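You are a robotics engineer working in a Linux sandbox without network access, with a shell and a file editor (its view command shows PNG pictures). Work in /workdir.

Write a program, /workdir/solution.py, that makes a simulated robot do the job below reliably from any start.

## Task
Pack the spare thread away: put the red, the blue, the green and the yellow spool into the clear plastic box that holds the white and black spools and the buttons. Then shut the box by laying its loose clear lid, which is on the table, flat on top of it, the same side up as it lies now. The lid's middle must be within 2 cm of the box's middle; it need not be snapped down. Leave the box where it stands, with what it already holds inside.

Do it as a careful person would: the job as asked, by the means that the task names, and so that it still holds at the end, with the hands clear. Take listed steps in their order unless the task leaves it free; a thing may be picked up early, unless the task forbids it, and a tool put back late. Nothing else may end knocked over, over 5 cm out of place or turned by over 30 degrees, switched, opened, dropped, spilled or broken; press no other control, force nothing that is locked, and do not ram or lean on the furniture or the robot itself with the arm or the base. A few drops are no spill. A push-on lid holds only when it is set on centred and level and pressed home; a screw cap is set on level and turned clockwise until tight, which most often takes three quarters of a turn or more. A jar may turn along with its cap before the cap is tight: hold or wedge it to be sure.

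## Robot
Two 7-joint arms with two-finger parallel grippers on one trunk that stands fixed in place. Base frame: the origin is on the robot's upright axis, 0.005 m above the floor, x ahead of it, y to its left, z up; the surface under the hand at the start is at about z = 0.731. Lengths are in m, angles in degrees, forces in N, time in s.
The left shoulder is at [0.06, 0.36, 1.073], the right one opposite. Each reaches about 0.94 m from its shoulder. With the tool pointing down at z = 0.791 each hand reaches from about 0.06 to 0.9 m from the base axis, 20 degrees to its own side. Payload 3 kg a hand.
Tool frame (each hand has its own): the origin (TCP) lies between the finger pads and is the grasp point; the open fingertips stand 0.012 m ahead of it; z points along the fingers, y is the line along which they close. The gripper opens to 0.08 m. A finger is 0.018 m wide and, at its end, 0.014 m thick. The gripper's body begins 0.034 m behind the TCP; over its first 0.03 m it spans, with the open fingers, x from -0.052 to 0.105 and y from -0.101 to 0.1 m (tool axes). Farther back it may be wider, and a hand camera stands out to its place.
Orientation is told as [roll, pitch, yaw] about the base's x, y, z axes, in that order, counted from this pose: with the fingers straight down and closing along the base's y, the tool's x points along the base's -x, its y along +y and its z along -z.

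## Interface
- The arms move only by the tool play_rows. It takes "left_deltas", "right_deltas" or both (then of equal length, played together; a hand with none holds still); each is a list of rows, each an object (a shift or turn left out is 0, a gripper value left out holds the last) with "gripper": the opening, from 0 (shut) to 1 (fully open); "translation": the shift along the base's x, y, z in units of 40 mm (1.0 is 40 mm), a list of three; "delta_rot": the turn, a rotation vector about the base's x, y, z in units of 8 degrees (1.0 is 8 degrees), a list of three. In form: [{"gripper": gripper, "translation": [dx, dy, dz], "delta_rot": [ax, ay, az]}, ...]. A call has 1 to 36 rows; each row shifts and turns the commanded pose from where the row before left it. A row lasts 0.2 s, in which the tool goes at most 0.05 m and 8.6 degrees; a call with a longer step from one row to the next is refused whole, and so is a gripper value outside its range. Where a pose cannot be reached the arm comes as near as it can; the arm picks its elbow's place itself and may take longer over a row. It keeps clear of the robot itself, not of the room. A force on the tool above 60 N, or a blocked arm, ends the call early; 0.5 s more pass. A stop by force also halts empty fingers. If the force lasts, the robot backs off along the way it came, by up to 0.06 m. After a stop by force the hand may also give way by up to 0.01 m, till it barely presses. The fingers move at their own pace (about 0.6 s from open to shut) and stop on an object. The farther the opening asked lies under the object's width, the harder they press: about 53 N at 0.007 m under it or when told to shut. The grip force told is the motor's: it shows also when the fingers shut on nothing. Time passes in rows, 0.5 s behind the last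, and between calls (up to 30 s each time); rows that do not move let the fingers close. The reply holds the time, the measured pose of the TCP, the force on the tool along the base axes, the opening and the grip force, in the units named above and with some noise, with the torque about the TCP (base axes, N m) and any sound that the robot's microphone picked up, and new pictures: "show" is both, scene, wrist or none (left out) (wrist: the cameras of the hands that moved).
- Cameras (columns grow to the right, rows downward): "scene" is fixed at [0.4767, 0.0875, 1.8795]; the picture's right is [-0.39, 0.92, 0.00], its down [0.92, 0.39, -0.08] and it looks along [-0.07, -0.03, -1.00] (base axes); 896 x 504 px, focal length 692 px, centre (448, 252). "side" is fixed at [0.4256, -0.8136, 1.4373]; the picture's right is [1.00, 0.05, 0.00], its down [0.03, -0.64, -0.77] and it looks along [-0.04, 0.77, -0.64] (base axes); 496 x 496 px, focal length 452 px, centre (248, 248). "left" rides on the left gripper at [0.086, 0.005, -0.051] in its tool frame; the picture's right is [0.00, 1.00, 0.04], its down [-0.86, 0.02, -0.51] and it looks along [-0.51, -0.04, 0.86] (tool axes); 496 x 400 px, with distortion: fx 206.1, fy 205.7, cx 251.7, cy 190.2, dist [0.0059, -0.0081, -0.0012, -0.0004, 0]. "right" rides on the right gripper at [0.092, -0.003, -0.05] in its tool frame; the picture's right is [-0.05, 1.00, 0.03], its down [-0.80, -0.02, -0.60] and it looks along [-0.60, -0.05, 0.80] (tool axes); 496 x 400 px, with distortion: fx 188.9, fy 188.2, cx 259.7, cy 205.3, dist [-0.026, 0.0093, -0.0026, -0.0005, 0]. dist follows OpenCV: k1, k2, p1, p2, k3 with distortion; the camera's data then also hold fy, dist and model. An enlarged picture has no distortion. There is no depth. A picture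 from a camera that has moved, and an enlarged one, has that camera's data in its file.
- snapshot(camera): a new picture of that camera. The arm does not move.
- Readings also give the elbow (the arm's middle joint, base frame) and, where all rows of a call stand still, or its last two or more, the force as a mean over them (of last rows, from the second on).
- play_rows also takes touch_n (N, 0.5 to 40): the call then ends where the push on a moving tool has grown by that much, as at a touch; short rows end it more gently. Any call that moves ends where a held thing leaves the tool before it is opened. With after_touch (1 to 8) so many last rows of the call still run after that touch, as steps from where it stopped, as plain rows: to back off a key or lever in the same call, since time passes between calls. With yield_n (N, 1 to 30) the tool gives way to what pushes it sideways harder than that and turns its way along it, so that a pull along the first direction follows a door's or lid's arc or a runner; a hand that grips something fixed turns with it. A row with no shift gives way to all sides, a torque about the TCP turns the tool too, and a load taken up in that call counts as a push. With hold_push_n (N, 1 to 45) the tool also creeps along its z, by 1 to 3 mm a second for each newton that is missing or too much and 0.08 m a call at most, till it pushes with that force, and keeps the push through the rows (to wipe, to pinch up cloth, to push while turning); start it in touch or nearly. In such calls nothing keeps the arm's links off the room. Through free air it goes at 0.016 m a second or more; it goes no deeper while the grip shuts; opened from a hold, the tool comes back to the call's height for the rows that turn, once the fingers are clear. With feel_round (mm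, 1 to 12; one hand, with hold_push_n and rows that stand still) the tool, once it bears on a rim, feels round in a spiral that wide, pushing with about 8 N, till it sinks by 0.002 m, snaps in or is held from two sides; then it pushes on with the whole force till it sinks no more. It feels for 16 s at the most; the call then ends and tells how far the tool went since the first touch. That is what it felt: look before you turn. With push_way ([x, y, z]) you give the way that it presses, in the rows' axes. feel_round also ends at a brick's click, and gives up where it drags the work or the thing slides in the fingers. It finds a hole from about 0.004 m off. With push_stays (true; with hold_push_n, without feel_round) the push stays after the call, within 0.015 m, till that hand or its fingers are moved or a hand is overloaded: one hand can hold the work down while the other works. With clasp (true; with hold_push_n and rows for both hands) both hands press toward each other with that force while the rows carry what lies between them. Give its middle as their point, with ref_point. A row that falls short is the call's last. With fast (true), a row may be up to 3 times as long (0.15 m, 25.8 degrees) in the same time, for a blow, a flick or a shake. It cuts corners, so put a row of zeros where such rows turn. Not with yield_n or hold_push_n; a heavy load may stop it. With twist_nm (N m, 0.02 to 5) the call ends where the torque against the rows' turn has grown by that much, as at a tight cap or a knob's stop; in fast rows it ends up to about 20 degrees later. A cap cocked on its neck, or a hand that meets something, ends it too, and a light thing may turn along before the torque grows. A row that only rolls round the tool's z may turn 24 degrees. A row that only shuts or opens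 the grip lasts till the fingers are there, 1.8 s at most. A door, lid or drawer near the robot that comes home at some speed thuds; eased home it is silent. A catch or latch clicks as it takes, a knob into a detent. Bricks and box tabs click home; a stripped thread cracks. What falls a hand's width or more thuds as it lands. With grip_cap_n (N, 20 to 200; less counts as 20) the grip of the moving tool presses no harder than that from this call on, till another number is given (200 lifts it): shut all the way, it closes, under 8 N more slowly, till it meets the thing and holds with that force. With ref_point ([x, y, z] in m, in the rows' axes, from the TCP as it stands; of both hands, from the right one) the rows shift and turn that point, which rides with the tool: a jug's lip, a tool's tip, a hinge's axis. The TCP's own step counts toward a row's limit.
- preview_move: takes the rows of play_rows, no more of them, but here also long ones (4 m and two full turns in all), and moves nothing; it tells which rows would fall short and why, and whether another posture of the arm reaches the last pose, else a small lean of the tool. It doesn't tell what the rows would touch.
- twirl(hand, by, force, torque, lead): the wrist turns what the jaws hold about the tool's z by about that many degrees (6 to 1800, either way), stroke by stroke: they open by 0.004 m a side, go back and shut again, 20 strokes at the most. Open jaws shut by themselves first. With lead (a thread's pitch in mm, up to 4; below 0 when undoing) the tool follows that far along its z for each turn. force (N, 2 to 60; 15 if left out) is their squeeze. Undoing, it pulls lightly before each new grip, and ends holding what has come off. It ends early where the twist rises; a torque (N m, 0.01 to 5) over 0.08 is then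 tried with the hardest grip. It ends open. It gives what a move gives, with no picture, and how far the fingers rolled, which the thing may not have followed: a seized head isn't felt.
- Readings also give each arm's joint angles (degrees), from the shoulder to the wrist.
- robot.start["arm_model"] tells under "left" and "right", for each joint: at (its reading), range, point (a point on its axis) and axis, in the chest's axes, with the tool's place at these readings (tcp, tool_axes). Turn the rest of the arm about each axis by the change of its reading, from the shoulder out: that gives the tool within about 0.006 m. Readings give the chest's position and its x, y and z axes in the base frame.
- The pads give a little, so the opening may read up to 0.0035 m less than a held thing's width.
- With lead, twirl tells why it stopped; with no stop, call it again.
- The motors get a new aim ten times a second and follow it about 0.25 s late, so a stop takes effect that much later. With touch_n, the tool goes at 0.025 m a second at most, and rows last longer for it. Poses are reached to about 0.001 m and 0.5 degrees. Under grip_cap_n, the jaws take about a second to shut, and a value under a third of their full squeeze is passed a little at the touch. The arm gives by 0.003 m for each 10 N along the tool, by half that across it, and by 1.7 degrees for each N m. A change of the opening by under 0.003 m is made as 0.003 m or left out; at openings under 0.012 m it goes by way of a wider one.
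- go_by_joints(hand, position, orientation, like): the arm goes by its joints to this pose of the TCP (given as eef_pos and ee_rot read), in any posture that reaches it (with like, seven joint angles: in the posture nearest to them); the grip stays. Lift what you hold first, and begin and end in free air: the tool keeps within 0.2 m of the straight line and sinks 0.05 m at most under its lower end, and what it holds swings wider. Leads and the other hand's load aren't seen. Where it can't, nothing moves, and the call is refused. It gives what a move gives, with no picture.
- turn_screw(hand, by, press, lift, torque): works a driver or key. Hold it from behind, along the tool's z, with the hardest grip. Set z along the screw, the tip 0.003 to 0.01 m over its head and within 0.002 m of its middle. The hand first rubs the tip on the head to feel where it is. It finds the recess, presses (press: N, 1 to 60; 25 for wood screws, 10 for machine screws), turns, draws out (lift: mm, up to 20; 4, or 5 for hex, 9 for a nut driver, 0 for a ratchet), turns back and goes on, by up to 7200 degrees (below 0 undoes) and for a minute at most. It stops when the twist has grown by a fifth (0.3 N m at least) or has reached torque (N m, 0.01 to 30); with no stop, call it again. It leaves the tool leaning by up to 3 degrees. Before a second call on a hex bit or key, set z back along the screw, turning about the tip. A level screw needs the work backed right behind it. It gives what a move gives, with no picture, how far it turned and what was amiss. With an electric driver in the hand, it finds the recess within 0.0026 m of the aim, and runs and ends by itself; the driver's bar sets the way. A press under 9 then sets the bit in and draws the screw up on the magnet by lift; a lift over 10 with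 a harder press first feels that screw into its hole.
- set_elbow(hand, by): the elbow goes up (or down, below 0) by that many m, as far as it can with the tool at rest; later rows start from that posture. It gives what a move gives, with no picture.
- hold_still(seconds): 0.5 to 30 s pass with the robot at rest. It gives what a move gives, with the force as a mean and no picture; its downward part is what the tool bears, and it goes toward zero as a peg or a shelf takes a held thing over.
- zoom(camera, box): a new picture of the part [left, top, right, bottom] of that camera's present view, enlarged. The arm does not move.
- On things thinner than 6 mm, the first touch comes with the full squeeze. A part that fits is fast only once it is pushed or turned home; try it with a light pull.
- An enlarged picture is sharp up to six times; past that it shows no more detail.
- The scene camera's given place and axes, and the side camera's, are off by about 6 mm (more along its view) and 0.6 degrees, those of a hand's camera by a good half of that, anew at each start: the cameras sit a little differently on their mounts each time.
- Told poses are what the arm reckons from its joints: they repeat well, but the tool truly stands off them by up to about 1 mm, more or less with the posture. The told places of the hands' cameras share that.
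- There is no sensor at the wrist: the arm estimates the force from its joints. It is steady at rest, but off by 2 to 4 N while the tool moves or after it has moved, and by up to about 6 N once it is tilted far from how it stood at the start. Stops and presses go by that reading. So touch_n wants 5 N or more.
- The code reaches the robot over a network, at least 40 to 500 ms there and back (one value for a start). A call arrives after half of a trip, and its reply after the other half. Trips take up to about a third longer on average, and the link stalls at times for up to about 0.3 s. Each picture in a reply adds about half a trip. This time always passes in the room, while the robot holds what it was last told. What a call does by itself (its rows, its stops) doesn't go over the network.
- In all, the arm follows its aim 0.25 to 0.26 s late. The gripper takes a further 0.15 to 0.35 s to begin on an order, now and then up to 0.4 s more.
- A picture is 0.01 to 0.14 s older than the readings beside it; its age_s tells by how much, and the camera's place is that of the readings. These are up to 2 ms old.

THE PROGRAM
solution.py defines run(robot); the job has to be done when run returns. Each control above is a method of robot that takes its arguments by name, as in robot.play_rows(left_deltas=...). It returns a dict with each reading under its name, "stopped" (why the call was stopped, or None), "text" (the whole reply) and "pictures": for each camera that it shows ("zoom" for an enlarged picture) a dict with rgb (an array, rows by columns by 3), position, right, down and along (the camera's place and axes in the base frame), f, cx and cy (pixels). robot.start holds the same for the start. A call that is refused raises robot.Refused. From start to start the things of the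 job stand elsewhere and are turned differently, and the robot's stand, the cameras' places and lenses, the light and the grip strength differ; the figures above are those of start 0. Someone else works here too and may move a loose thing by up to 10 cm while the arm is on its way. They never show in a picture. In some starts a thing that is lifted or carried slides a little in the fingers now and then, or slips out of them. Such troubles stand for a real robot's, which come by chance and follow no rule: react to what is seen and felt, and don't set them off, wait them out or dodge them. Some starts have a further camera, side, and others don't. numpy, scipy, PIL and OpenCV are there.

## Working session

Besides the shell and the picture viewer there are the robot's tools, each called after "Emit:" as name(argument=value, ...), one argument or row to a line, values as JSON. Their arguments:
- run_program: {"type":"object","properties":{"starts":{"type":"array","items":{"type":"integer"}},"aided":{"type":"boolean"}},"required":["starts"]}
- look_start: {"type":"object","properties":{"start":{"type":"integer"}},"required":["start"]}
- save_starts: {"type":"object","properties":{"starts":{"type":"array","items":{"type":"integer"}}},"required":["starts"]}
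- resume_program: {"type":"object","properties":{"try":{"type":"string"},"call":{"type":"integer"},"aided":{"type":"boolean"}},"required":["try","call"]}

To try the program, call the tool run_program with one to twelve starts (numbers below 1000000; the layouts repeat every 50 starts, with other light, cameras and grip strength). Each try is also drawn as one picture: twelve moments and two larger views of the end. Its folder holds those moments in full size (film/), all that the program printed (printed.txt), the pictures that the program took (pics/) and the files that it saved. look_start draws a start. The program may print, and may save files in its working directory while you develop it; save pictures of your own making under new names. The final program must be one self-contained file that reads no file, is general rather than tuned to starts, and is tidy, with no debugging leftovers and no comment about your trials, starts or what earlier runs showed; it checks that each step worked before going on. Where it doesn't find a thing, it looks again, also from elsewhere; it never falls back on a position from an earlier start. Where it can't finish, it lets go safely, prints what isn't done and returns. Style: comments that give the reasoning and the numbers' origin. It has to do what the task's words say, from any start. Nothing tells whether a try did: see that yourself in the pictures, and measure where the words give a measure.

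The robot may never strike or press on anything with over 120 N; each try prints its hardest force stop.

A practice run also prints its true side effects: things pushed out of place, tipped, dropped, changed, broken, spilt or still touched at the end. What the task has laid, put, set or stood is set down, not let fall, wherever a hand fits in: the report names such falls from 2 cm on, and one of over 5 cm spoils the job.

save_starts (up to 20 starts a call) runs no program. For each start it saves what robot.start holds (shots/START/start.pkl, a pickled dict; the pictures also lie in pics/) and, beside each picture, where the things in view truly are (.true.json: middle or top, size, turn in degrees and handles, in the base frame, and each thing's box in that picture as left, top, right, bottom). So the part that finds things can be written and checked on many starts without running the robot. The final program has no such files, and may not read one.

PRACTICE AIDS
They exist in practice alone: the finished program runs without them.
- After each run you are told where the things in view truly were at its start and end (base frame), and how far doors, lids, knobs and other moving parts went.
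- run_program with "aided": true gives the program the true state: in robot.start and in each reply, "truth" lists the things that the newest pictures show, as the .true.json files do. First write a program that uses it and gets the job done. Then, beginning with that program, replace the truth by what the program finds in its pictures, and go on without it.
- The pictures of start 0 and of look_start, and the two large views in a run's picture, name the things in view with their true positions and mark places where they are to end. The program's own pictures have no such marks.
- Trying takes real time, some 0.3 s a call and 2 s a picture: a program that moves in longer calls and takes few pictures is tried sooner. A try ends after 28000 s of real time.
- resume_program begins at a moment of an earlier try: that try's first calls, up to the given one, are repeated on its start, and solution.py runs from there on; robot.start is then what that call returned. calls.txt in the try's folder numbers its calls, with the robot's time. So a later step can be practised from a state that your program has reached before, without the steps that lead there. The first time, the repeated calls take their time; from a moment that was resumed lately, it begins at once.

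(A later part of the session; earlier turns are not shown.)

View /workdir/pics/m0.png

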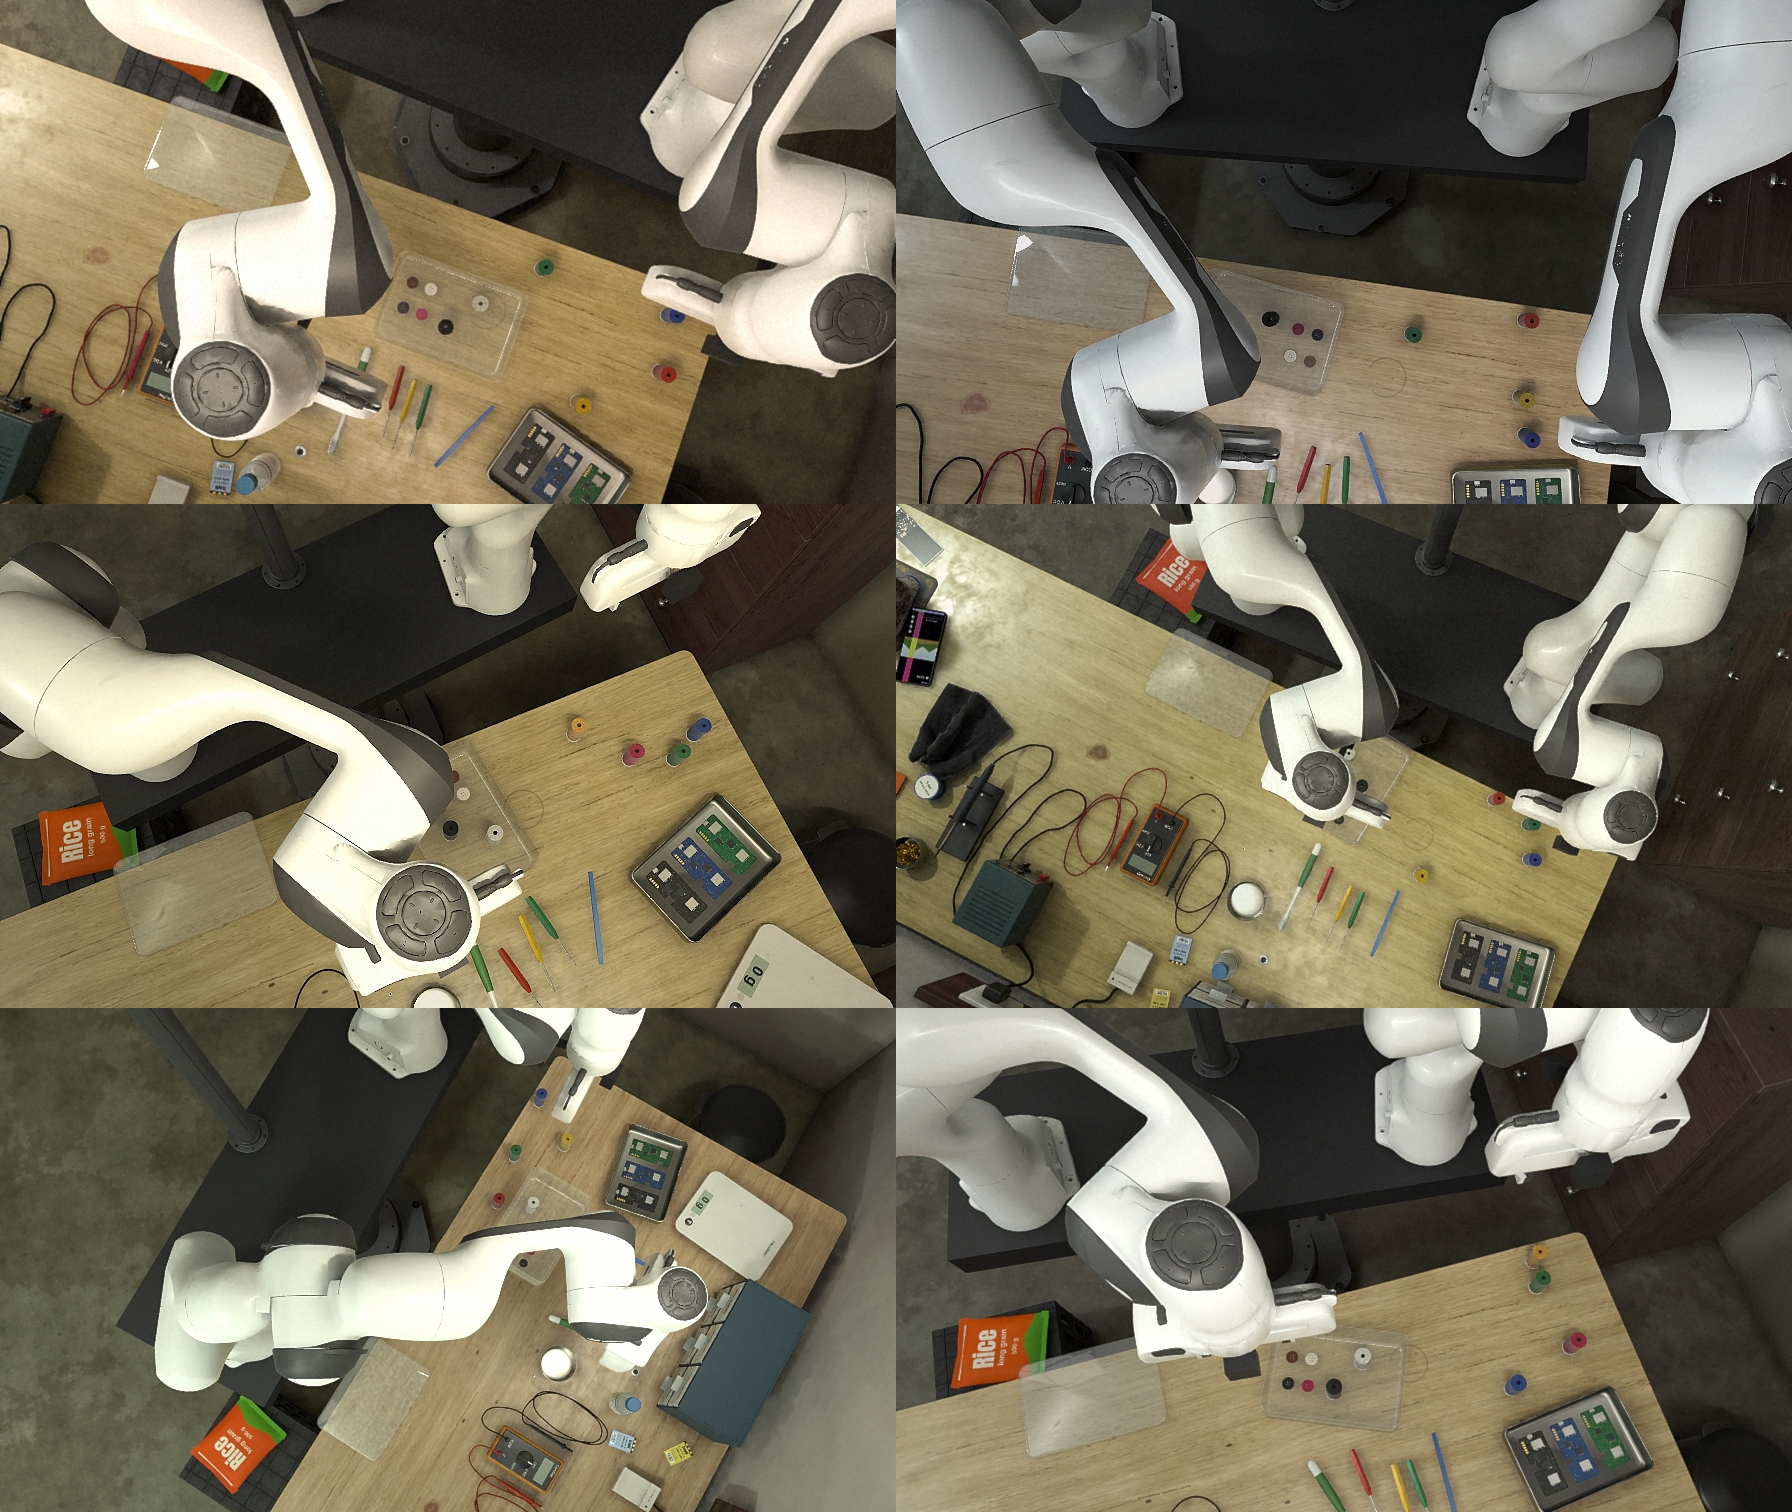

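```bash
cd /workdir; cat > summ.py <<'E'
import json,glob,pickle,sys
import numpy as np
for s in range(30):
    d=pickle.load(open(f'shots/{s}/start.pkl','rb'))
    T={}
    for f in glob.glob(f'shots/{s}/pics/*.true.json'):
        for t in json.load(open(f))['things']:
            T[(t['name'],tuple(t['centre']))]=t
    b=[t for t in T.values() if t['name']=='clear sewing box'][0]
    l=[t for t in T.values() if t['name']=='sewing box lid'][0]
    a=np.radians(b['yaw']);R=np.array([[np.cos(a),np.sin(a)],[-np.sin(a),np.cos(a)]])
    ins=[]
    for t in T.values():
        if 'spool' in t['name'] or 'button' in t['name']:
            q=R@(np.array(t['centre'][:2])-b['centre'][:2])
            if abs(q[0])<b['size'][0]/2 and abs(q[1])<b['size'][1]/2: ins.append((t['name'][0],)+tuple(int(round(x)) for x in q/b['size'][0]*220))
    print(s,len(d['pictures']),'B',b['centre'][:2],b['size'],b['yaw'],b['foot_top_z'][0],'L',l['centre'][:2],l['yaw'],sorted(ins) if s<8 else '')
E
python3 summ.py
```

```text
0 4 B [0.488, 0.099] [0.213, 0.145, 0.073] -87.0 0.731 L [0.394, -0.355] -87.0 [('c', 45, -30), ('c', 45, 14), ('c', 78, -31), ('c', 78, 15), ('t', 0, 20)]
1 4 B [0.482, -0.062] [0.232, 0.158, 0.079] 78.0 0.803 L [0.414, -0.395] -94.0 [('c', 45, -30), ('c', 45, 15), ('c', 78, -30), ('c', 78, 16), ('t', -39, -35), ('t', 1, 20)]
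2 4 B [0.474, 0.058] [0.236, 0.161, 0.08] -178.0 0.812 L [0.346, -0.378] -96.0 [('t', -40, -35), ('t', 0, 21)]
3 4 B [0.415, 0.029] [0.237, 0.162, 0.081] -9.0 0.822 L [0.333, -0.352] -94.0 [('c', 45, -30), ('c', 46, 15), ('c', 78, -30), ('c', 79, 14), ('t', -40, -34), ('t', 1, 20)]
4 4 B [0.491, 0.098] [0.21, 0.143, 0.072] -94.0 0.734 L [0.353, -0.371] -94.0 []
5 4 B [0.479, 0.117] [0.21, 0.143, 0.072] -107.0 0.734 L [0.433, -0.265] -85.0 [('c', 44, -30), ('c', 45, 15), ('c', 77, -30), ('c', 78, 15), ('t', -41, -34), ('t', -1, 21)]
6 4 B [0.408, -0.016] [0.226, 0.154, 0.077] -122.0 0.789 L [0.34, -0.333] -94.0 [('c', 44, 15), ('c', 45, -29), ('c', 77, -30), ('c', 78, 15), ('t', -40, -34), ('t', -1, 20)]
7 4 B [0.454, -0.054] [0.237, 0.161, 0.081] 93.0 0.824 L [0.345, -0.468] -94.0 [('c', 44, 14), ('c', 45, -30), ('c', 77, -30), ('c', 78, 15), ('t', -41, -35), ('t', -1, 20)]
8 4 B [0.429, -0.068] [0.211, 0.144, 0.072] 7.0 0.725 L [0.381, -0.358] -89.0 
9 4 B [0.504, 0.101] [0.237, 0.162, 0.081] -112.0 0.823 L [0.412, -0.391] -91.0 
10 4 B [0.476, 0.04] [0.234, 0.16, 0.08] -121.0 0.818 L [0.363, -0.437] -96.0 
11 4 B [0.551, -0.036] [0.215, 0.146, 0.073] 6.0 0.732 L [0.505, -0.36] -86.0 
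12 4 B [0.426, 0.058] [0.234, 0.16, 0.08] -71.0 0.807 L [0.395, -0.396] -85.0 
13 4 B [0.51, 0.213] [0.214, 0.146, 0.073] 86.0 0.732 L [0.427, -0.301] -85.0 
14 4 B [0.453, 0.052] [0.228, 0.156, 0.078] -48.0 0.795 L [0.391, -0.396] -90.0 
15 4 B [0.533, 0.152] [0.211, 0.144, 0.072] 37.0 0.732 L [0.427, -0.329] -96.0 
16 4 B [0.545, 0.117] [0.203, 0.138, 0.069] -96.0 0.694 L [0.399, -0.332] -96.0 
17 4 B [0.471, 0.012] [0.206, 0.14, 0.07] -61.0 0.712 L [0.471, -0.278] -84.0 
18 4 B [0.673, 0.082] [0.228, 0.156, 0.078] -87.0 0.795 L [0.581, -0.441] -87.0 
19 4 B [0.453, 0.14] [0.21, 0.143, 0.072] -130.0 0.724 L [0.4, -0.291] -90.0 
20 4 B [0.509, 0.012] [0.212, 0.144, 0.072] 84.0 0.729 L [0.436, -0.302] -92.0 
21 4 B [0.51, -0.098] [0.213, 0.145, 0.073] -85.0 0.735 L [0.42, -0.393] -92.0 
22 4 B [0.528, 0.139] [0.206, 0.14, 0.07] 81.0 0.705 L [0.404, -0.352] -94.0 
23 4 B [0.468, 0.217] [0.227, 0.155, 0.077] -10.0 0.782 L [0.357, -0.37] -94.0 
24 4 B [0.591, 0.22] [0.208, 0.141, 0.071] -98.0 0.707 L [0.456, -0.273] -91.0 
25 4 B [0.517, 0.27] [0.213, 0.145, 0.073] -73.0 0.733 L [0.47, -0.249] -85.0 
26 4 B [0.519, -0.011] [0.231, 0.158, 0.079] 154.0 0.798 L [0.419, -0.437] -95.0 
27 4 B [0.554, 0.025] [0.205, 0.139, 0.07] 99.0 0.709 L [0.462, -0.26] -87.0 
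28 4 B [0.451, 0.022] [0.204, 0.139, 0.07] -22.0 0.713 L [0.367, -0.351] -92.0 
29 4 B [0.459, 0.118] [0.229, 0.156, 0.078] 178.0 0.793 L [0.362, -0.416] -94.0 
```

View /workdir/pics/m1.png

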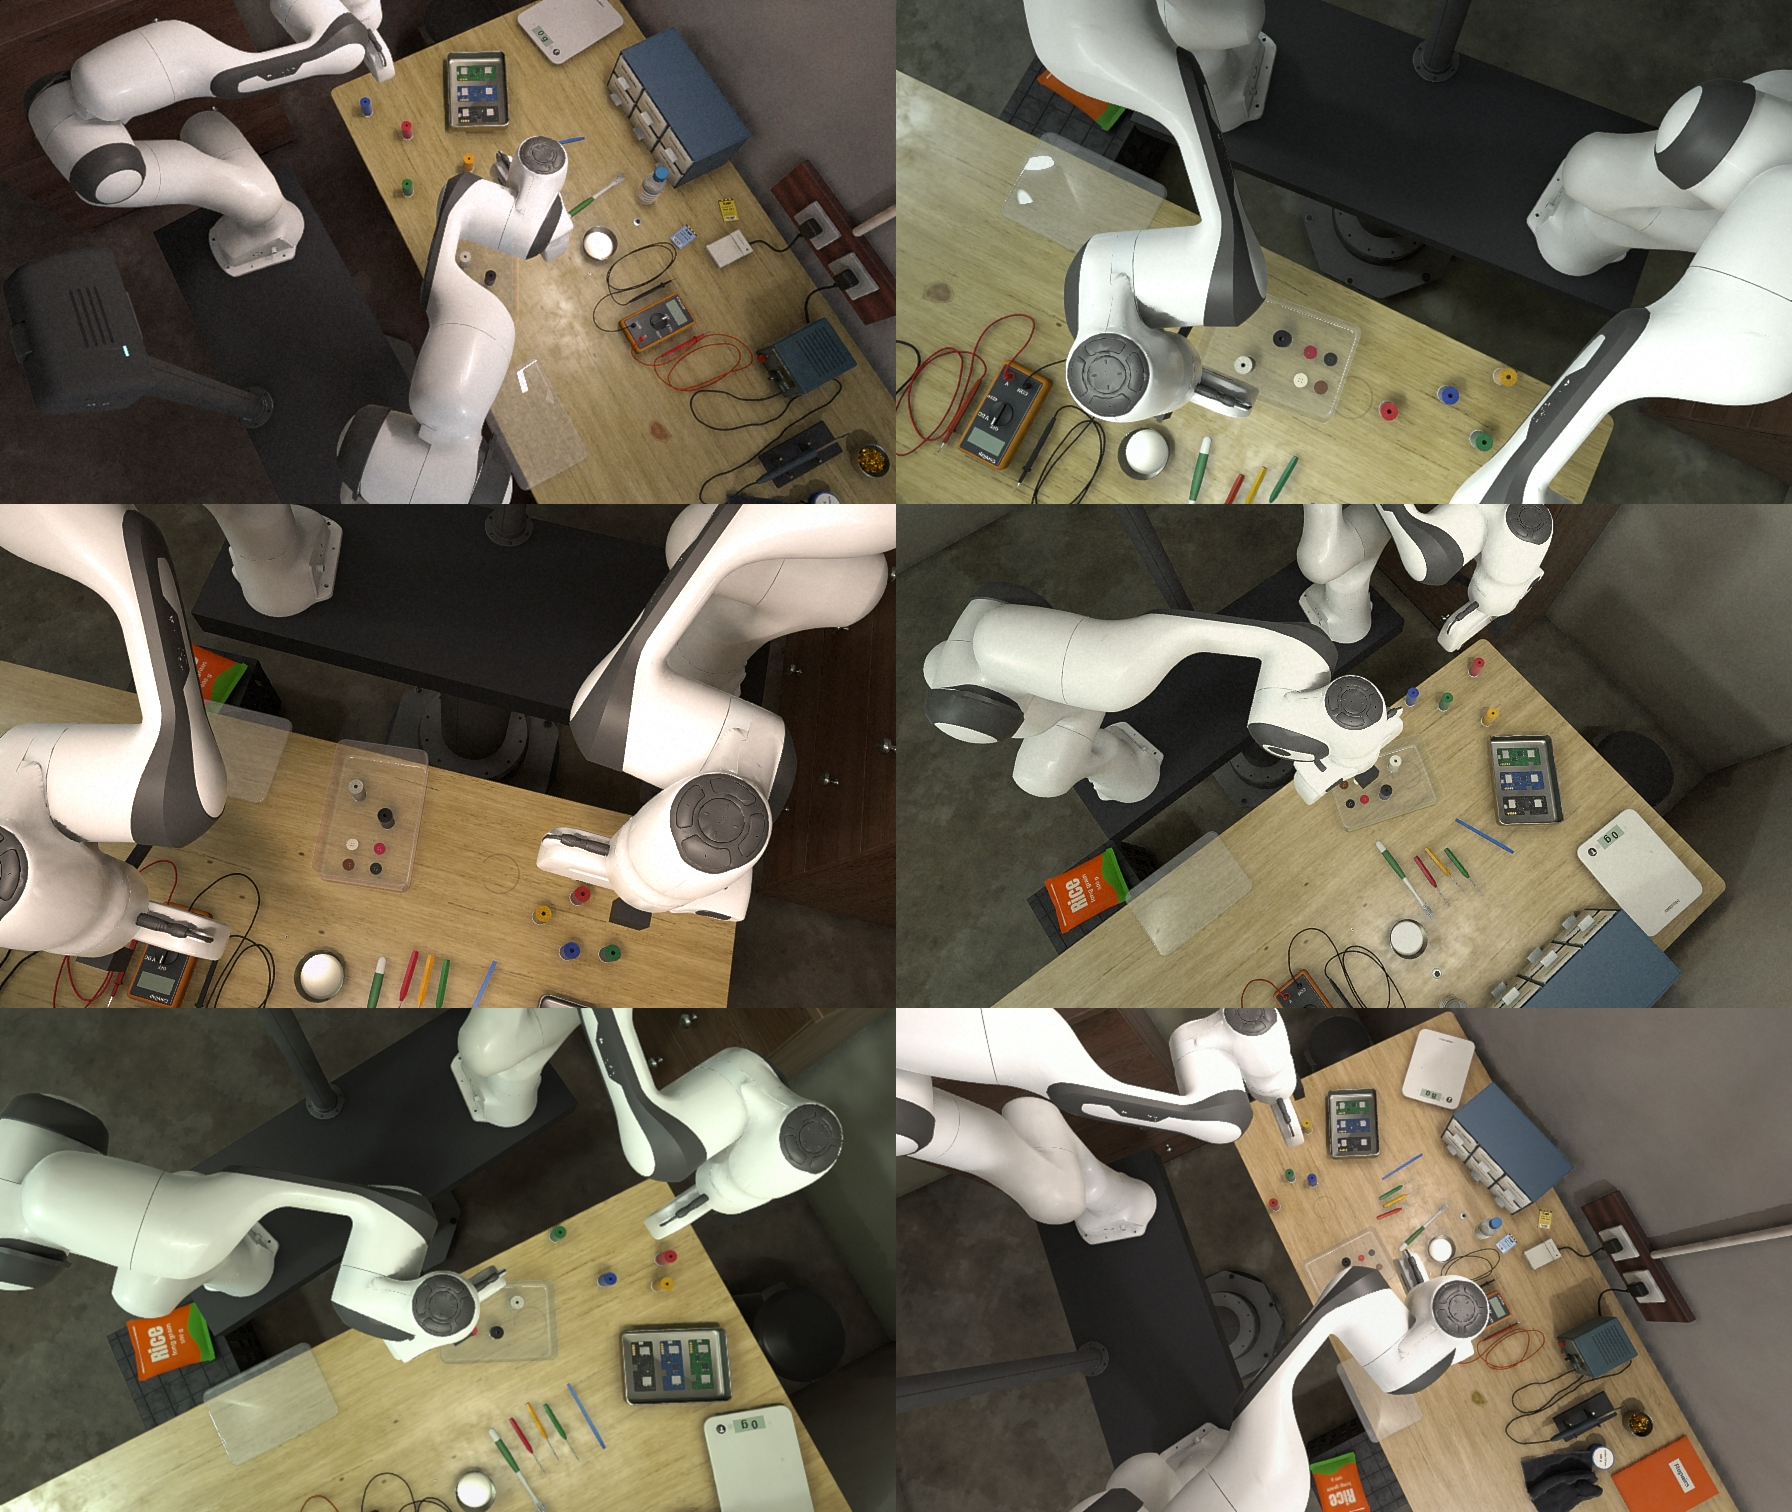

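```bash
cd /workdir; cat > base.py <<'E'
import pickle
import numpy as np, cv2
from scipy.spatial.transform import Rotation as Rot
DOWN=np.diag([-1.,1.,-1.])
def rpy2R(a): return Rot.from_euler('xyz',a,degrees=True).as_matrix()@DOWN
def R2rpy(R): return Rot.from_matrix(R@DOWN).as_euler('xyz',degrees=True)
class Bot:
    def __init__(s,robot):
        s.r=robot; s.st=robot.start; s.truth={}; s.note(robot.start); s.n=0
    def note(s,rep):
        if 'left_eef_pos' in rep: s.st=rep
        return rep
    def pose(s,h): return np.array(s.st[h+'_eef_pos']),rpy2R(s.st[h+'_ee_rot'])
    def rows(s,h,p,R,step=.045,turn=8,n=None,grip=None):
        p0,R0=s.pose(h); R=R0 if R is None else R
        d=np.array(p)-p0; w=Rot.from_matrix(R@R0.T).as_rotvec(degrees=True)
        n=n or max(1,int(np.ceil(max(np.linalg.norm(d)/step,np.linalg.norm(w)/turn))))
        row={'translation':(d/n/.04).tolist(),'delta_rot':(w/n/8).tolist()}
        if grip is not None: row['gripper']=grip
        return [dict(row) for _ in range(n)]
    def go(s,h,p,R=None,step=.045,turn=8,grip=None,**k):
        rows=s.rows(h,p,R,step,turn,grip=grip)
        for i in range(0,len(rows),36):
            rep=s.note(s.r.play_rows(**{h+'_deltas':rows[i:i+36]},**k))
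            if rep['stopped']: print('STOP',rep['stopped']); break
        return rep
    def grip(s,h,g,**k): return s.note(s.r.play_rows(**{h+'_deltas':[{'gripper':g}]},**k))
    def say(s,h,tag=''):
        print(tag,h,*[s.st.get(h+k) for k in('_eef_pos','_ee_rot','_force','_finger_gap','_grasp_force','_joint angles')],s.st['clock'])
def things(rep):
    t=rep['truth']
    return t['things'] if isinstance(t,dict) and 'things' in t else t
E
cat base.py - > solution.py <<'E'
def run(robot):
    b=Bot(robot)
    print(str(robot.start['truth'])[:300])
    b.go('right',[.35,-.62,1.1]); b.say('right')
    rep=b.go('left',[.35,.62,1.1]); print(rep['text']); print(rep.keys())
    rep=robot.snapshot(camera='scene'); print(rep['text'],rep.keys())
    rep=robot.zoom(camera='side',box=[185,330,305,460]); print(rep['text'],{k:(v.shape if k=='rgb' else v) for k,v in rep['pictures']['zoom'].items()})
    rep=robot.zoom(camera='side',box=[250,175,345,270])
    rep=robot.zoom(camera='scene',box=[130,80,310,230]);print({k:(v.shape if k=='rgb' else v) for k,v in rep['pictures']['zoom'].items()})
    rep=robot.zoom(camera='scene',box=[360,240,570,390])
    b.go('right',[.40,-.355,.88]); b.say('right')
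    robot.snapshot(camera='right')
    rep=robot.zoom(camera='right',box=[60,0,436,260]);print({k:(v.shape if k=='rgb' else v) for k,v in rep['pictures']['zoom'].items()})
    b.go('left',[.5,.1,.92]); b.say('left')
    rep=robot.zoom(camera='left',box=[60,0,436,260]);print(rep['text'])
E
```

```text
(no output)
```

Emit:
run_program(
  starts=[0],
  aided=true,
)

```text
start 0: the program ran to its end; ended at 15 s after 12 calls; force stops 0; side effects: none; picture: runs/003_start0/film.png
truly, at the start (base frame, m): thread spool middle [0.442, 0.45, 0.756], turned -69.0 degrees; clear sewing box middle [0.488, 0.099, 0.767], turned -87.0 degrees; thread spool middle [0.351, 0.429, 0.756], turned 15.0 degrees; thread spool middle [0.36, 0.21, 0.756], turned 68.0 degrees; thread spool middle [0.538, 0.345, 0.756], turned -36.0 degrees; sewing box lid middle [0.394, -0.355, 0.735], turned -87.0 degrees; lid middle [0.826, -0.081, 0.846], turned -113.0 degrees; cleaning brush middle [0.678, 0.002, 0.739], turned 3.0 degrees; small steel dish middle [0.688, -0.083, 0.745], turned -68.0 degrees; thread spool middle [0.507, 0.1, 0.76], turned -87.0 degrees; coat button middle [0.506, 0.024, 0.736], turned -87.0 degrees; cross-head screwdriver middle [0.653, 0.067, 0.736], turned 7.0 degrees; coat button middle [0.504, 0.056, 0.736], turned -87.0 degrees; star screwdriver middle [0.666, 0.092, 0.736], turned 4.0 degrees; coat button middle [0.462, 0.022, 0.736], turned -87.0 degrees; coat button middle [0.461, 0.054, 0.736], turned -87.0 degrees
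truly, at the end (base frame, m): thread spool middle [0.442, 0.45, 0.756], turned -69.0 degrees; clear sewing box middle [0.488, 0.099, 0.767], turned -87.0 degrees; thread spool middle [0.351, 0.429, 0.756], turned 15.0 degrees; thread spool middle [0.36, 0.21, 0.756], turned 68.0 degrees; thread spool middle [0.538, 0.345, 0.756], turned -36.0 degrees; sewing box lid middle [0.394, -0.355, 0.735], turned -87.0 degrees; thread spool middle [0.507, 0.1, 0.76], turned -87.0 degrees; thread spool middle [0.452, 0.136, 0.76], turned -87.0 degrees; coat button middle [0.504, 0.056, 0.736], turned -87.0 degrees; coat button middle [0.461, 0.054, 0.736], turned -87.0 degrees; coat button middle [0.506, 0.024, 0.736], turned -87.0 degrees; coat button middle [0.462, 0.022, 0.736], turned -87.0 degrees; cross-head screwdriver middle [0.653, 0.067, 0.736], turned 7.0 degrees; flat screwdriver middle [0.664, 0.119, 0.736], turned 7.0 degrees; star screwdriver middle [0.666, 0.092, 0.736], turned 4.0 degrees; plastic pry tool middle [0.659, 0.195, 0.733], turned -22.0 degrees
truly, parts that move: multimeter dial turns from 0 (shut) to 100 (open) degrees: 0 at the start, 0 to 0 on the way, 0 at the end
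[0.3487, -0.6194, 1.1] [0.2, 0.0, 0.0] [2.0, -0.1, 0.6] 0.0799 0.0 [-3.1, -35.9, -33.9, 142.7, -20.2, 69.6, -24.4] 3.7
clock: 5.6
left_eef_pos: [0.3492, 0.6206, 1.1002]
left_ee_rot: [-0.2, 0.0, -0.1]
left_force: [-0.2, -0.8, 0.1]
left_ft_torque: [0.02, -0.13, -0.03]
left_finger_gap: 0.0799
left_grasp_force: 0.1
left_joint angles: [-20.7, -31.0, -19.0, 143.2, -10.4, 66.9, -33.2]
left_elbow: [-0.0392, 0.351, 1.3842]
right_eef_pos: [0.3488, -0.6195, 1.0999]
right_ee_rot: [0.1, 0.1, 0.0]
right_force: [1.6, -0.4, -0.1]
right_ft_torque: [0.13, 0.38, 0.06]
right_finger_gap: 0.0799
right_grasp_force: 0.1
right_joint angles: [-3.2, -35.9, -33.7, 142.8, -20.3, 69.6, -24.2]
right_elbow: [-0.0721, -0.398, 1.3692]
left joints allow a turn about the tool's z of: [220.0, -220.0]
chest position: [0.0, -0.0001, 1.073]
chest axes: [[1.0, 0.0001, 0.0], [-0.0001, 1.0, 0.0002], [0.0, -0.0002, 1.0]]
dict_keys(['stopped', 'text', 'clock', 'left_eef_pos', 'left_ee_rot', 'left_force', 'left_ft_torque', 'left_finger_gap', 'left_grasp_force', 'left_joint angles', 'left_elbow', 'right_eef_pos', 'right_ee_rot', 'right_force', 'right_ft_torque', 'right_finger_gap', 'right_grasp_force', 'right_joint angles', 'right_elbow', "left joints allow a turn about the tool's z of", 'chest position', 'chest axes', 'truth', 'pictures'])
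taken dict_keys(['stopped', 'text', 'taken', 'truth', 'pictures'])
3.82 times; it has an f, cx and cy of its own {'position': array([ 0.4256, -0.8136,  1.4373]), 'right': array([0.9988, 0.0498, 0.    ]), 'down': array([ 0.0318, -0.6384, -0.769 ]), 'along': array([-0.0383,  0.7681, -0.6392]), 'f': 1725.7, 'cx': 259.4, 'cy': -312.9, 'age_s': 0.026, 'rgb': (496, 496, 3)}
{'position': array([0.4767, 0.0875, 1.8795]), 'right': array([-0.3868,  0.9222,  0.    ]), 'down': array([ 0.9194,  0.3856, -0.0774]), 'along': array([-0.0714, -0.0299, -0.997 ]), 'f': 2326.3, 'cx': 1214.1, 'cy': 577.9, 'age_s': 0.046, 'rgb': (504, 896, 3)}
 right [0.4007, -0.3544, 0.8797] [-0.1, 0.2, 0.0] [-0.8, -0.8, 1.3] 0.0799 0.0 [16.0, -12.5, -17.3, 166.7, -8.7, 25.7, 7.0] 10.0
{'position': array([ 0.3087, -0.3574,  0.9317]), 'right': array([ 0.0494,  0.9983, -0.0284]), 'down': array([ 0.7968, -0.0222,  0.6037]), 'along': array([ 0.6022, -0.0525, -0.7967]), 'f': 244.5, 'cx': 263.1, 'cy': 271.2, 'age_s': 0.04, 'rgb': (394, 496, 3)}
 left [0.5008, 0.1004, 0.9215] [0.0, 0.0, -0.1] [0.3, 0.9, 0.2] 0.0799 0.0 [6.9, 7.5, 23.5, 134.5, -4.7, 38.8, 33.8] 14.9
1.30 times; it has an f, cx and cy of its own
```

```bash
cd /workdir; ls runs/003_start0 runs/003_start0/pics runs/003_start0/film; head -c 400 runs/003_start0/printed.txt; cat > mont.py <<'E'
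import sys,cv2,numpy as np
def mont(ims,cols,out,h=None):
    if h: ims=[cv2.resize(i,None,fx=h/i.shape[0],fy=h/i.shape[0],interpolation=cv2.INTER_AREA if h<i.shape[0] else cv2.INTER_CUBIC) for i in ims]
    rows=[]
    for k in range(0,len(ims),cols):
        r=ims[k:k+cols];H=max(i.shape[0] for i in r)
        rows.append(np.hstack([np.pad(i,((0,H-i.shape[0]),(0,2),(0,0))) for i in r]))
    W=max(r.shape[1] for r in rows)
    cv2.imwrite(out,np.vstack([np.pad(r,((0,2),(0,W-r.shape[1]),(0,0))) for r in rows]))
if __name__=='__main__':
    mont([cv2.imread(f) for f in sys.argv[3:]],int(sys.argv[1]),'pics/v.png',int(sys.argv[2]) or None)
E
python3 mont.py 3 0 $(ls runs/003_start0/pics/*.png | grep -v 000_)
```

```text
runs/003_start0:
calls.txt
film
film.png
pics
printed.txt
solution.py

runs/003_start0/film:
00_0s.png
01_0s.png
02_6s.png
03_6s.png
04_6s.png
05_6s.png
06_6s.png
07_15s.png
08_15s.png
09_15s.png
10_15s.png
11_15s.png

runs/003_start0/pics:
000_left.json
000_left.png
000_right.json
000_right.png
000_scene.json
000_scene.png
000_side.json
000_side.png
004_scene.json
004_scene.png
005_zoom.json
005_zoom.png
006_zoom.json
006_zoom.png
007_zoom.json
007_zoom.png
008_zoom.json
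008_zoom.png
010_right.json
010_right.png
011_zoom.json
011_zoom.png
014_zoom.json
014_zoom.png
[{'name': 'thread spool', 'centre': [0.442, 0.45, 0.756], 'size': [0.025, 0.025, 0.05], 'yaw': -69.0, 'tilt': 0, 'foot_top_z': [0.731, 0.781]}, {'name': 'clear sewing box', 'centre': [0.488, 0.099, 0.767], 'size': [0.213, 0.145, 0.073], 'yaw': -87.0, 'tilt': 0, 'foot_top_z': [0.731, 0.804]}, {'name'
 right [0.3487, -0.6194, 1.1] [0.2, 0.0, 0.0] [2.0, -0.1, 0.6] 0.0799 0.0 [-3.1, -35.9, -33.9, 142.
```

View /workdir/pics/v.png

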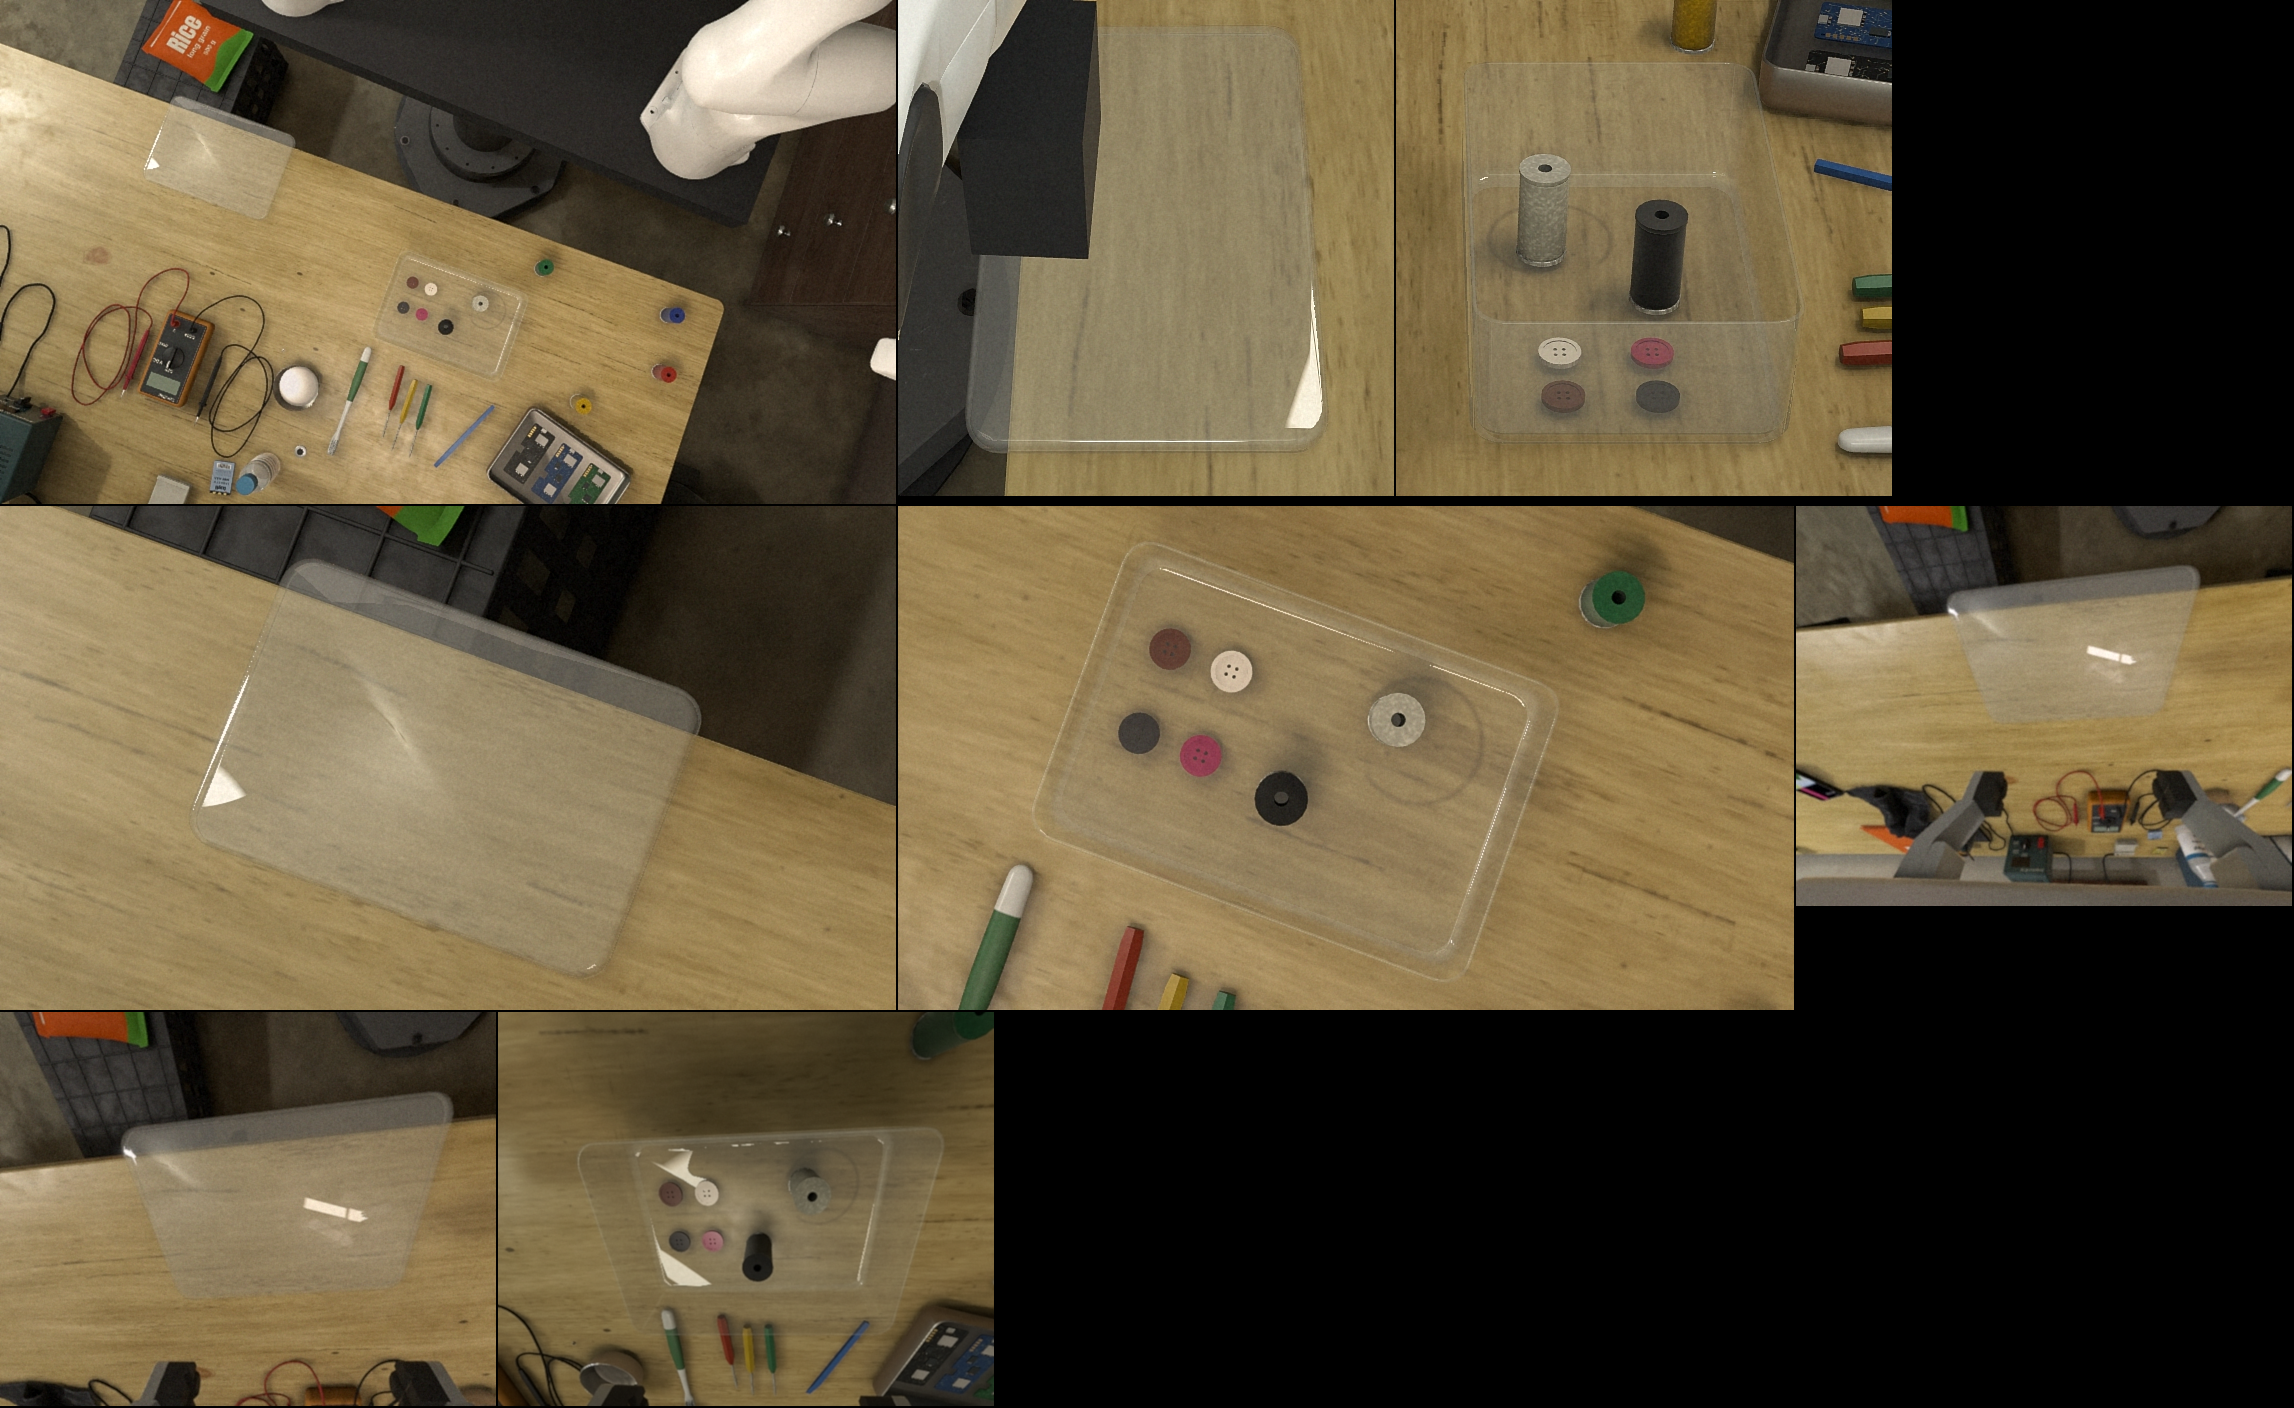

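```bash
cd /workdir; cat base.py - > solution.py <<'E'
def Rz(a): return Rot.from_euler('z',a,degrees=True).as_matrix()
def Ry(a): return Rot.from_euler('y',a,degrees=True).as_matrix()
def find(rep,n):
    return [t for t in things(rep) if t['name']==n]
def both(b,P,step=.03,turn=6,**k):
    n=max(len(b.rows(h,*P[h],step,turn)) for h in P)
    rep=b.note(b.r.play_rows(**{h+'_deltas':b.rows(h,*P[h],n=n) for h in P},**k))
    if rep['stopped']: print('STOP',rep['stopped'])
    return rep
def poses(c,yaw,half,z,lean=8):
    P={}
    for h,a in(('left',yaw),('right',yaw+180)):
        u=Rz(a)@[1,0,0]
        R=Rz(a+180)@Ry(-lean)@DOWN
        edge=np.array([c[0],c[1],z])+u*half
        P[h]=(edge-R@[-.009,0,.012],R)
    return P
def run(robot):
    b=Bot(robot)
    lid=find(robot.start,'sewing box lid')[0]; box=find(robot.start,'clear sewing box')[0]
    z0=lid['foot_top_z'][0]; ya=lid['yaw']%180; half=lid['size'][0]/2
    def say(t):
        b.say('left',t);b.say('right',t)
    def tr():
        rep=robot.snapshot(camera='side');print(find(rep,'sewing box lid'),find(rep,'clear sewing box'))
    P=poses(lid['centre'],ya,half+.012,z0+.2)
    b.go('right',*P['right']); b.go('left',*P['left']); say('over')
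    both(b,poses(lid['centre'],ya,half+.012,z0+.02));say('low')
    for h in P:
        rep=b.go(h,*poses(lid['centre'],ya,half+.012,z0-.01)[h],step=.002,touch_n=6);b.say(h,'touch')
    print(rep['text'])
    both(b,poses(lid['centre'],ya,half+.012,z0+.004));say('low')
    tr()
    both(b,poses(lid['centre'],ya,half+.001,z0+.004),step=.003);say('near')
    ref=lambda:((b.pose('left')[0]-b.pose('right')[0])/2).tolist()
    rep=b.note(robot.play_rows(left_deltas=[{}]*8,right_deltas=[{}]*8,clasp=True,hold_push_n=10,ref_point=ref()));print(rep['text'])
    def carry(d,w=0,n=10,**k):
        rows=[{'translation':(np.array(d)/n/.04).tolist(),'delta_rot':[0,0,w/n/8]}]*n
        rep=b.note(robot.play_rows(left_deltas=rows,right_deltas=rows,clasp=True,hold_push_n=10,ref_point=ref(),**k));print(rep['stopped']);say('carry');tr()
    carry([0,0,.1])
    carry([*(np.array(box['centre'][:2])-lid['centre'][:2]),0],(box['yaw']-ya+90)%180-90,30)
    carry([0,0,box['size'][2]-.1-.005],n=15)
    robot.snapshot(camera='left');robot.snapshot(camera='right');robot.snapshot(camera='scene')
    u=b.pose('left')[0]-b.pose('right')[0];u/=np.linalg.norm(u)
    both(b,{h:(b.pose(h)[0]+s*u*.015,None) for h,s in(('left',1),('right',-1))},step=.003);tr()
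    both(b,{h:(b.pose(h)[0]+s*u*.05+[0,0,.15],None) for h,s in(('left',1),('right',-1))});tr()
E
```

```text
(no output)
```

Emit:
run_program(
  starts=[0],
  aided=true,
)

```text
start 0: the program ran to its end; ended at 40 s after 22 calls; force stops 0; side effects: sewing box/cap was dropped, not set down; sewing box lid was let fall 10 cm into its place; picture: runs/004_start0/film.png
truly, at the start (base frame, m): thread spool middle [0.442, 0.45, 0.756], turned -69.0 degrees; clear sewing box middle [0.488, 0.099, 0.767], turned -87.0 degrees; thread spool middle [0.351, 0.429, 0.756], turned 15.0 degrees; thread spool middle [0.36, 0.21, 0.756], turned 68.0 degrees; thread spool middle [0.538, 0.345, 0.756], turned -36.0 degrees; sewing box lid middle [0.394, -0.355, 0.735], turned -87.0 degrees; lid middle [0.826, -0.081, 0.846], turned -113.0 degrees; cleaning brush middle [0.678, 0.002, 0.739], turned 3.0 degrees; small steel dish middle [0.688, -0.083, 0.745], turned -68.0 degrees; thread spool middle [0.507, 0.1, 0.76], turned -87.0 degrees; coat button middle [0.506, 0.024, 0.736], turned -87.0 degrees; cross-head screwdriver middle [0.653, 0.067, 0.736], turned 7.0 degrees; coat button middle [0.504, 0.056, 0.736], turned -87.0 degrees; star screwdriver middle [0.666, 0.092, 0.736], turned 4.0 degrees; coat button middle [0.462, 0.022, 0.736], turned -87.0 degrees; coat button middle [0.461, 0.054, 0.736], turned -87.0 degrees
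truly, at the end (base frame, m): thread spool middle [0.442, 0.45, 0.756], turned -69.0 degrees; clear sewing box middle [0.488, 0.099, 0.767], turned -87.0 degrees; thread spool middle [0.351, 0.429, 0.756], turned 15.0 degrees; thread spool middle [0.36, 0.21, 0.756], turned 68.0 degrees; thread spool middle [0.538, 0.345, 0.756], turned -36.0 degrees; sewing box lid middle [0.403, -0.305, 0.735], turned -81.0 degrees; thread spool middle [0.452, 0.136, 0.76], turned -87.0 degrees; coat button middle [0.506, 0.024, 0.736], turned -87.0 degrees; coat button middle [0.462, 0.022, 0.736], turned -87.0 degrees; thread spool middle [0.507, 0.1, 0.76], turned -87.0 degrees; coat button middle [0.504, 0.056, 0.736], turned -87.0 degrees; coat button middle [0.461, 0.054, 0.736], turned -87.0 degrees; cross-head screwdriver middle [0.653, 0.067, 0.736], turned 7.0 degrees; cleaning brush middle [0.678, 0.002, 0.739], turned 3.0 degrees; plastic pry tool middle [0.659, 0.195, 0.733], turned -22.0 degrees; scrap circuit board middle [0.644, 0.303, 0.736], turned -103.0 degrees
truly, parts that move: multimeter dial turns from 0 (shut) to 100 (open) degrees: 0 at the start, 0 to 0 on the way, 0 at the end
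073]
chest axes: [[1.0, 0.0, 0.0], [0.0, 1.0, 0.0], [0.0, 0.0, 1.0]]
None
carry left [0.388, -0.2344, 0.8445] [-0.1, -7.5, -87.0] [-0.8, 9.5, -0.9] 0.0799 0.0 [37.3, 40.1, 25.3, 102.0, -20.8, 35.9, -14.4] 23.1
carry right [0.4, -0.4752, 0.8459] [-0.3, -7.5, 92.9] [1.9, -9.0, -1.9] 0.0799 0.1 [20.7, -1.7, -40.1, 161.5, 15.4, 23.2, -126.6] 23.1
[{'name': 'sewing box lid', 'centre': [0.394, -0.355, 0.835], 'size': [0.221, 0.153, 0.009], 'yaw': -87.0, 'tilt': 0, 'foot_top_z': [0.83, 0.84]}] [{'name': 'clear sewing box', 'centre': [0.488, 0.099, 0.767], 'size': [0.213, 0.145, 0.073], 'yaw': -87.0, 'tilt': 0, 'foot_top_z': [0.731, 0.804]}]
None
carry left [0.4828, 0.1766, 0.8453] [-0.1, -8.1, -87.0] [-0.3, -0.9, 0.9] 0.0799 0.0 [-17.2, 13.0, 37.4, 147.1, -1.1, 19.5, -66.8] 30.2
carry right [0.4911, 0.0186, 0.8459] [-0.2, -7.7, 93.0] [-0.3, 0.0, 0.4] 0.0799 0.1 [50.4, 23.6, -9.1, 125.1, 20.4, 28.1, -68.5] 30.2
[{'name': 'sewing box lid', 'centre': [0.403, -0.305, 0.735], 'size': [0.221, 0.153, 0.009], 'yaw': -81.0, 'tilt': 0, 'foot_top_z': [0.731, 0.74]}] [{'name': 'clear sewing box', 'centre': [0.488, 0.099, 0.767], 'size': [0.213, 0.145, 0.073], 'yaw': -87.0, 'tilt': 0, 'foot_top_z': [0.731, 0.804]}]
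stopped in row 12 (left hand): the arm was blocked (forearm on the other arm); the commanded pose is now the measured one
carry left [0.4892, 0.1562, 0.8209] [-0.3, -7.7, -85.4] [-0.6, -0.7, -0.3] 0.0799 0.1 [-9.5, 18.8, 30.8, 144.0, -8.2, 16.9, -58.0] 33.7
carry right [0.493, 0.0436, 0.8205] [0.0, -7.3, 92.3] [-1.4, -2.1, 0.1] 0.0799 0.1 [50.9, 29.0, -7.8, 120.7, 20.5, 27.1, -66.1] 33.7
[{'name': 'sewing box lid', 'centre': [0.403, -0.305, 0.735], 'size': [0.221, 0.153, 0.009], 'yaw': -81.0, 'tilt': 0, 'foot_top_z': [0.731, 0.74]}] [{'name': 'clear sewing box', 'centre': [0.488, 0.099, 0.767], 'size': [0.213, 0.145, 0.073], 'yaw': -87.0, 'tilt': 0, 'foot_top_z': [0.731, 0.804]}]
[{'name': 'sewing box lid', 'centre': [0.403, -0.305, 0.735], 'size': [0.221, 0.153, 0.009], 'yaw': -81.0, 'tilt': 0, 'foot_top_z': [0.731, 0.74]}] [{'name': 'clear sewing box', 'centre': [0.488, 0.099, 0.767], 'size': [0.213, 0.145, 0.073], 'yaw': -87.0, 'tilt': 0, 'foot_top_z': [0.731, 0.804]}]
[{'name': 'sewing box lid', 'centre': [0.403, -0.305, 0.735], 'size': [0.221, 0.153, 0.009], 'yaw': -81.0, 'tilt': 0, 'foot_top_z': [0.731, 0.74]}] [{'name': 'clear sewing box', 'centre': [0.488, 0.099, 0.767], 'size': [0.213, 0.145, 0.073], 'yaw': -87.0, 'tilt': 0, 'foot_top_z': [0.731, 0.804]}]
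```

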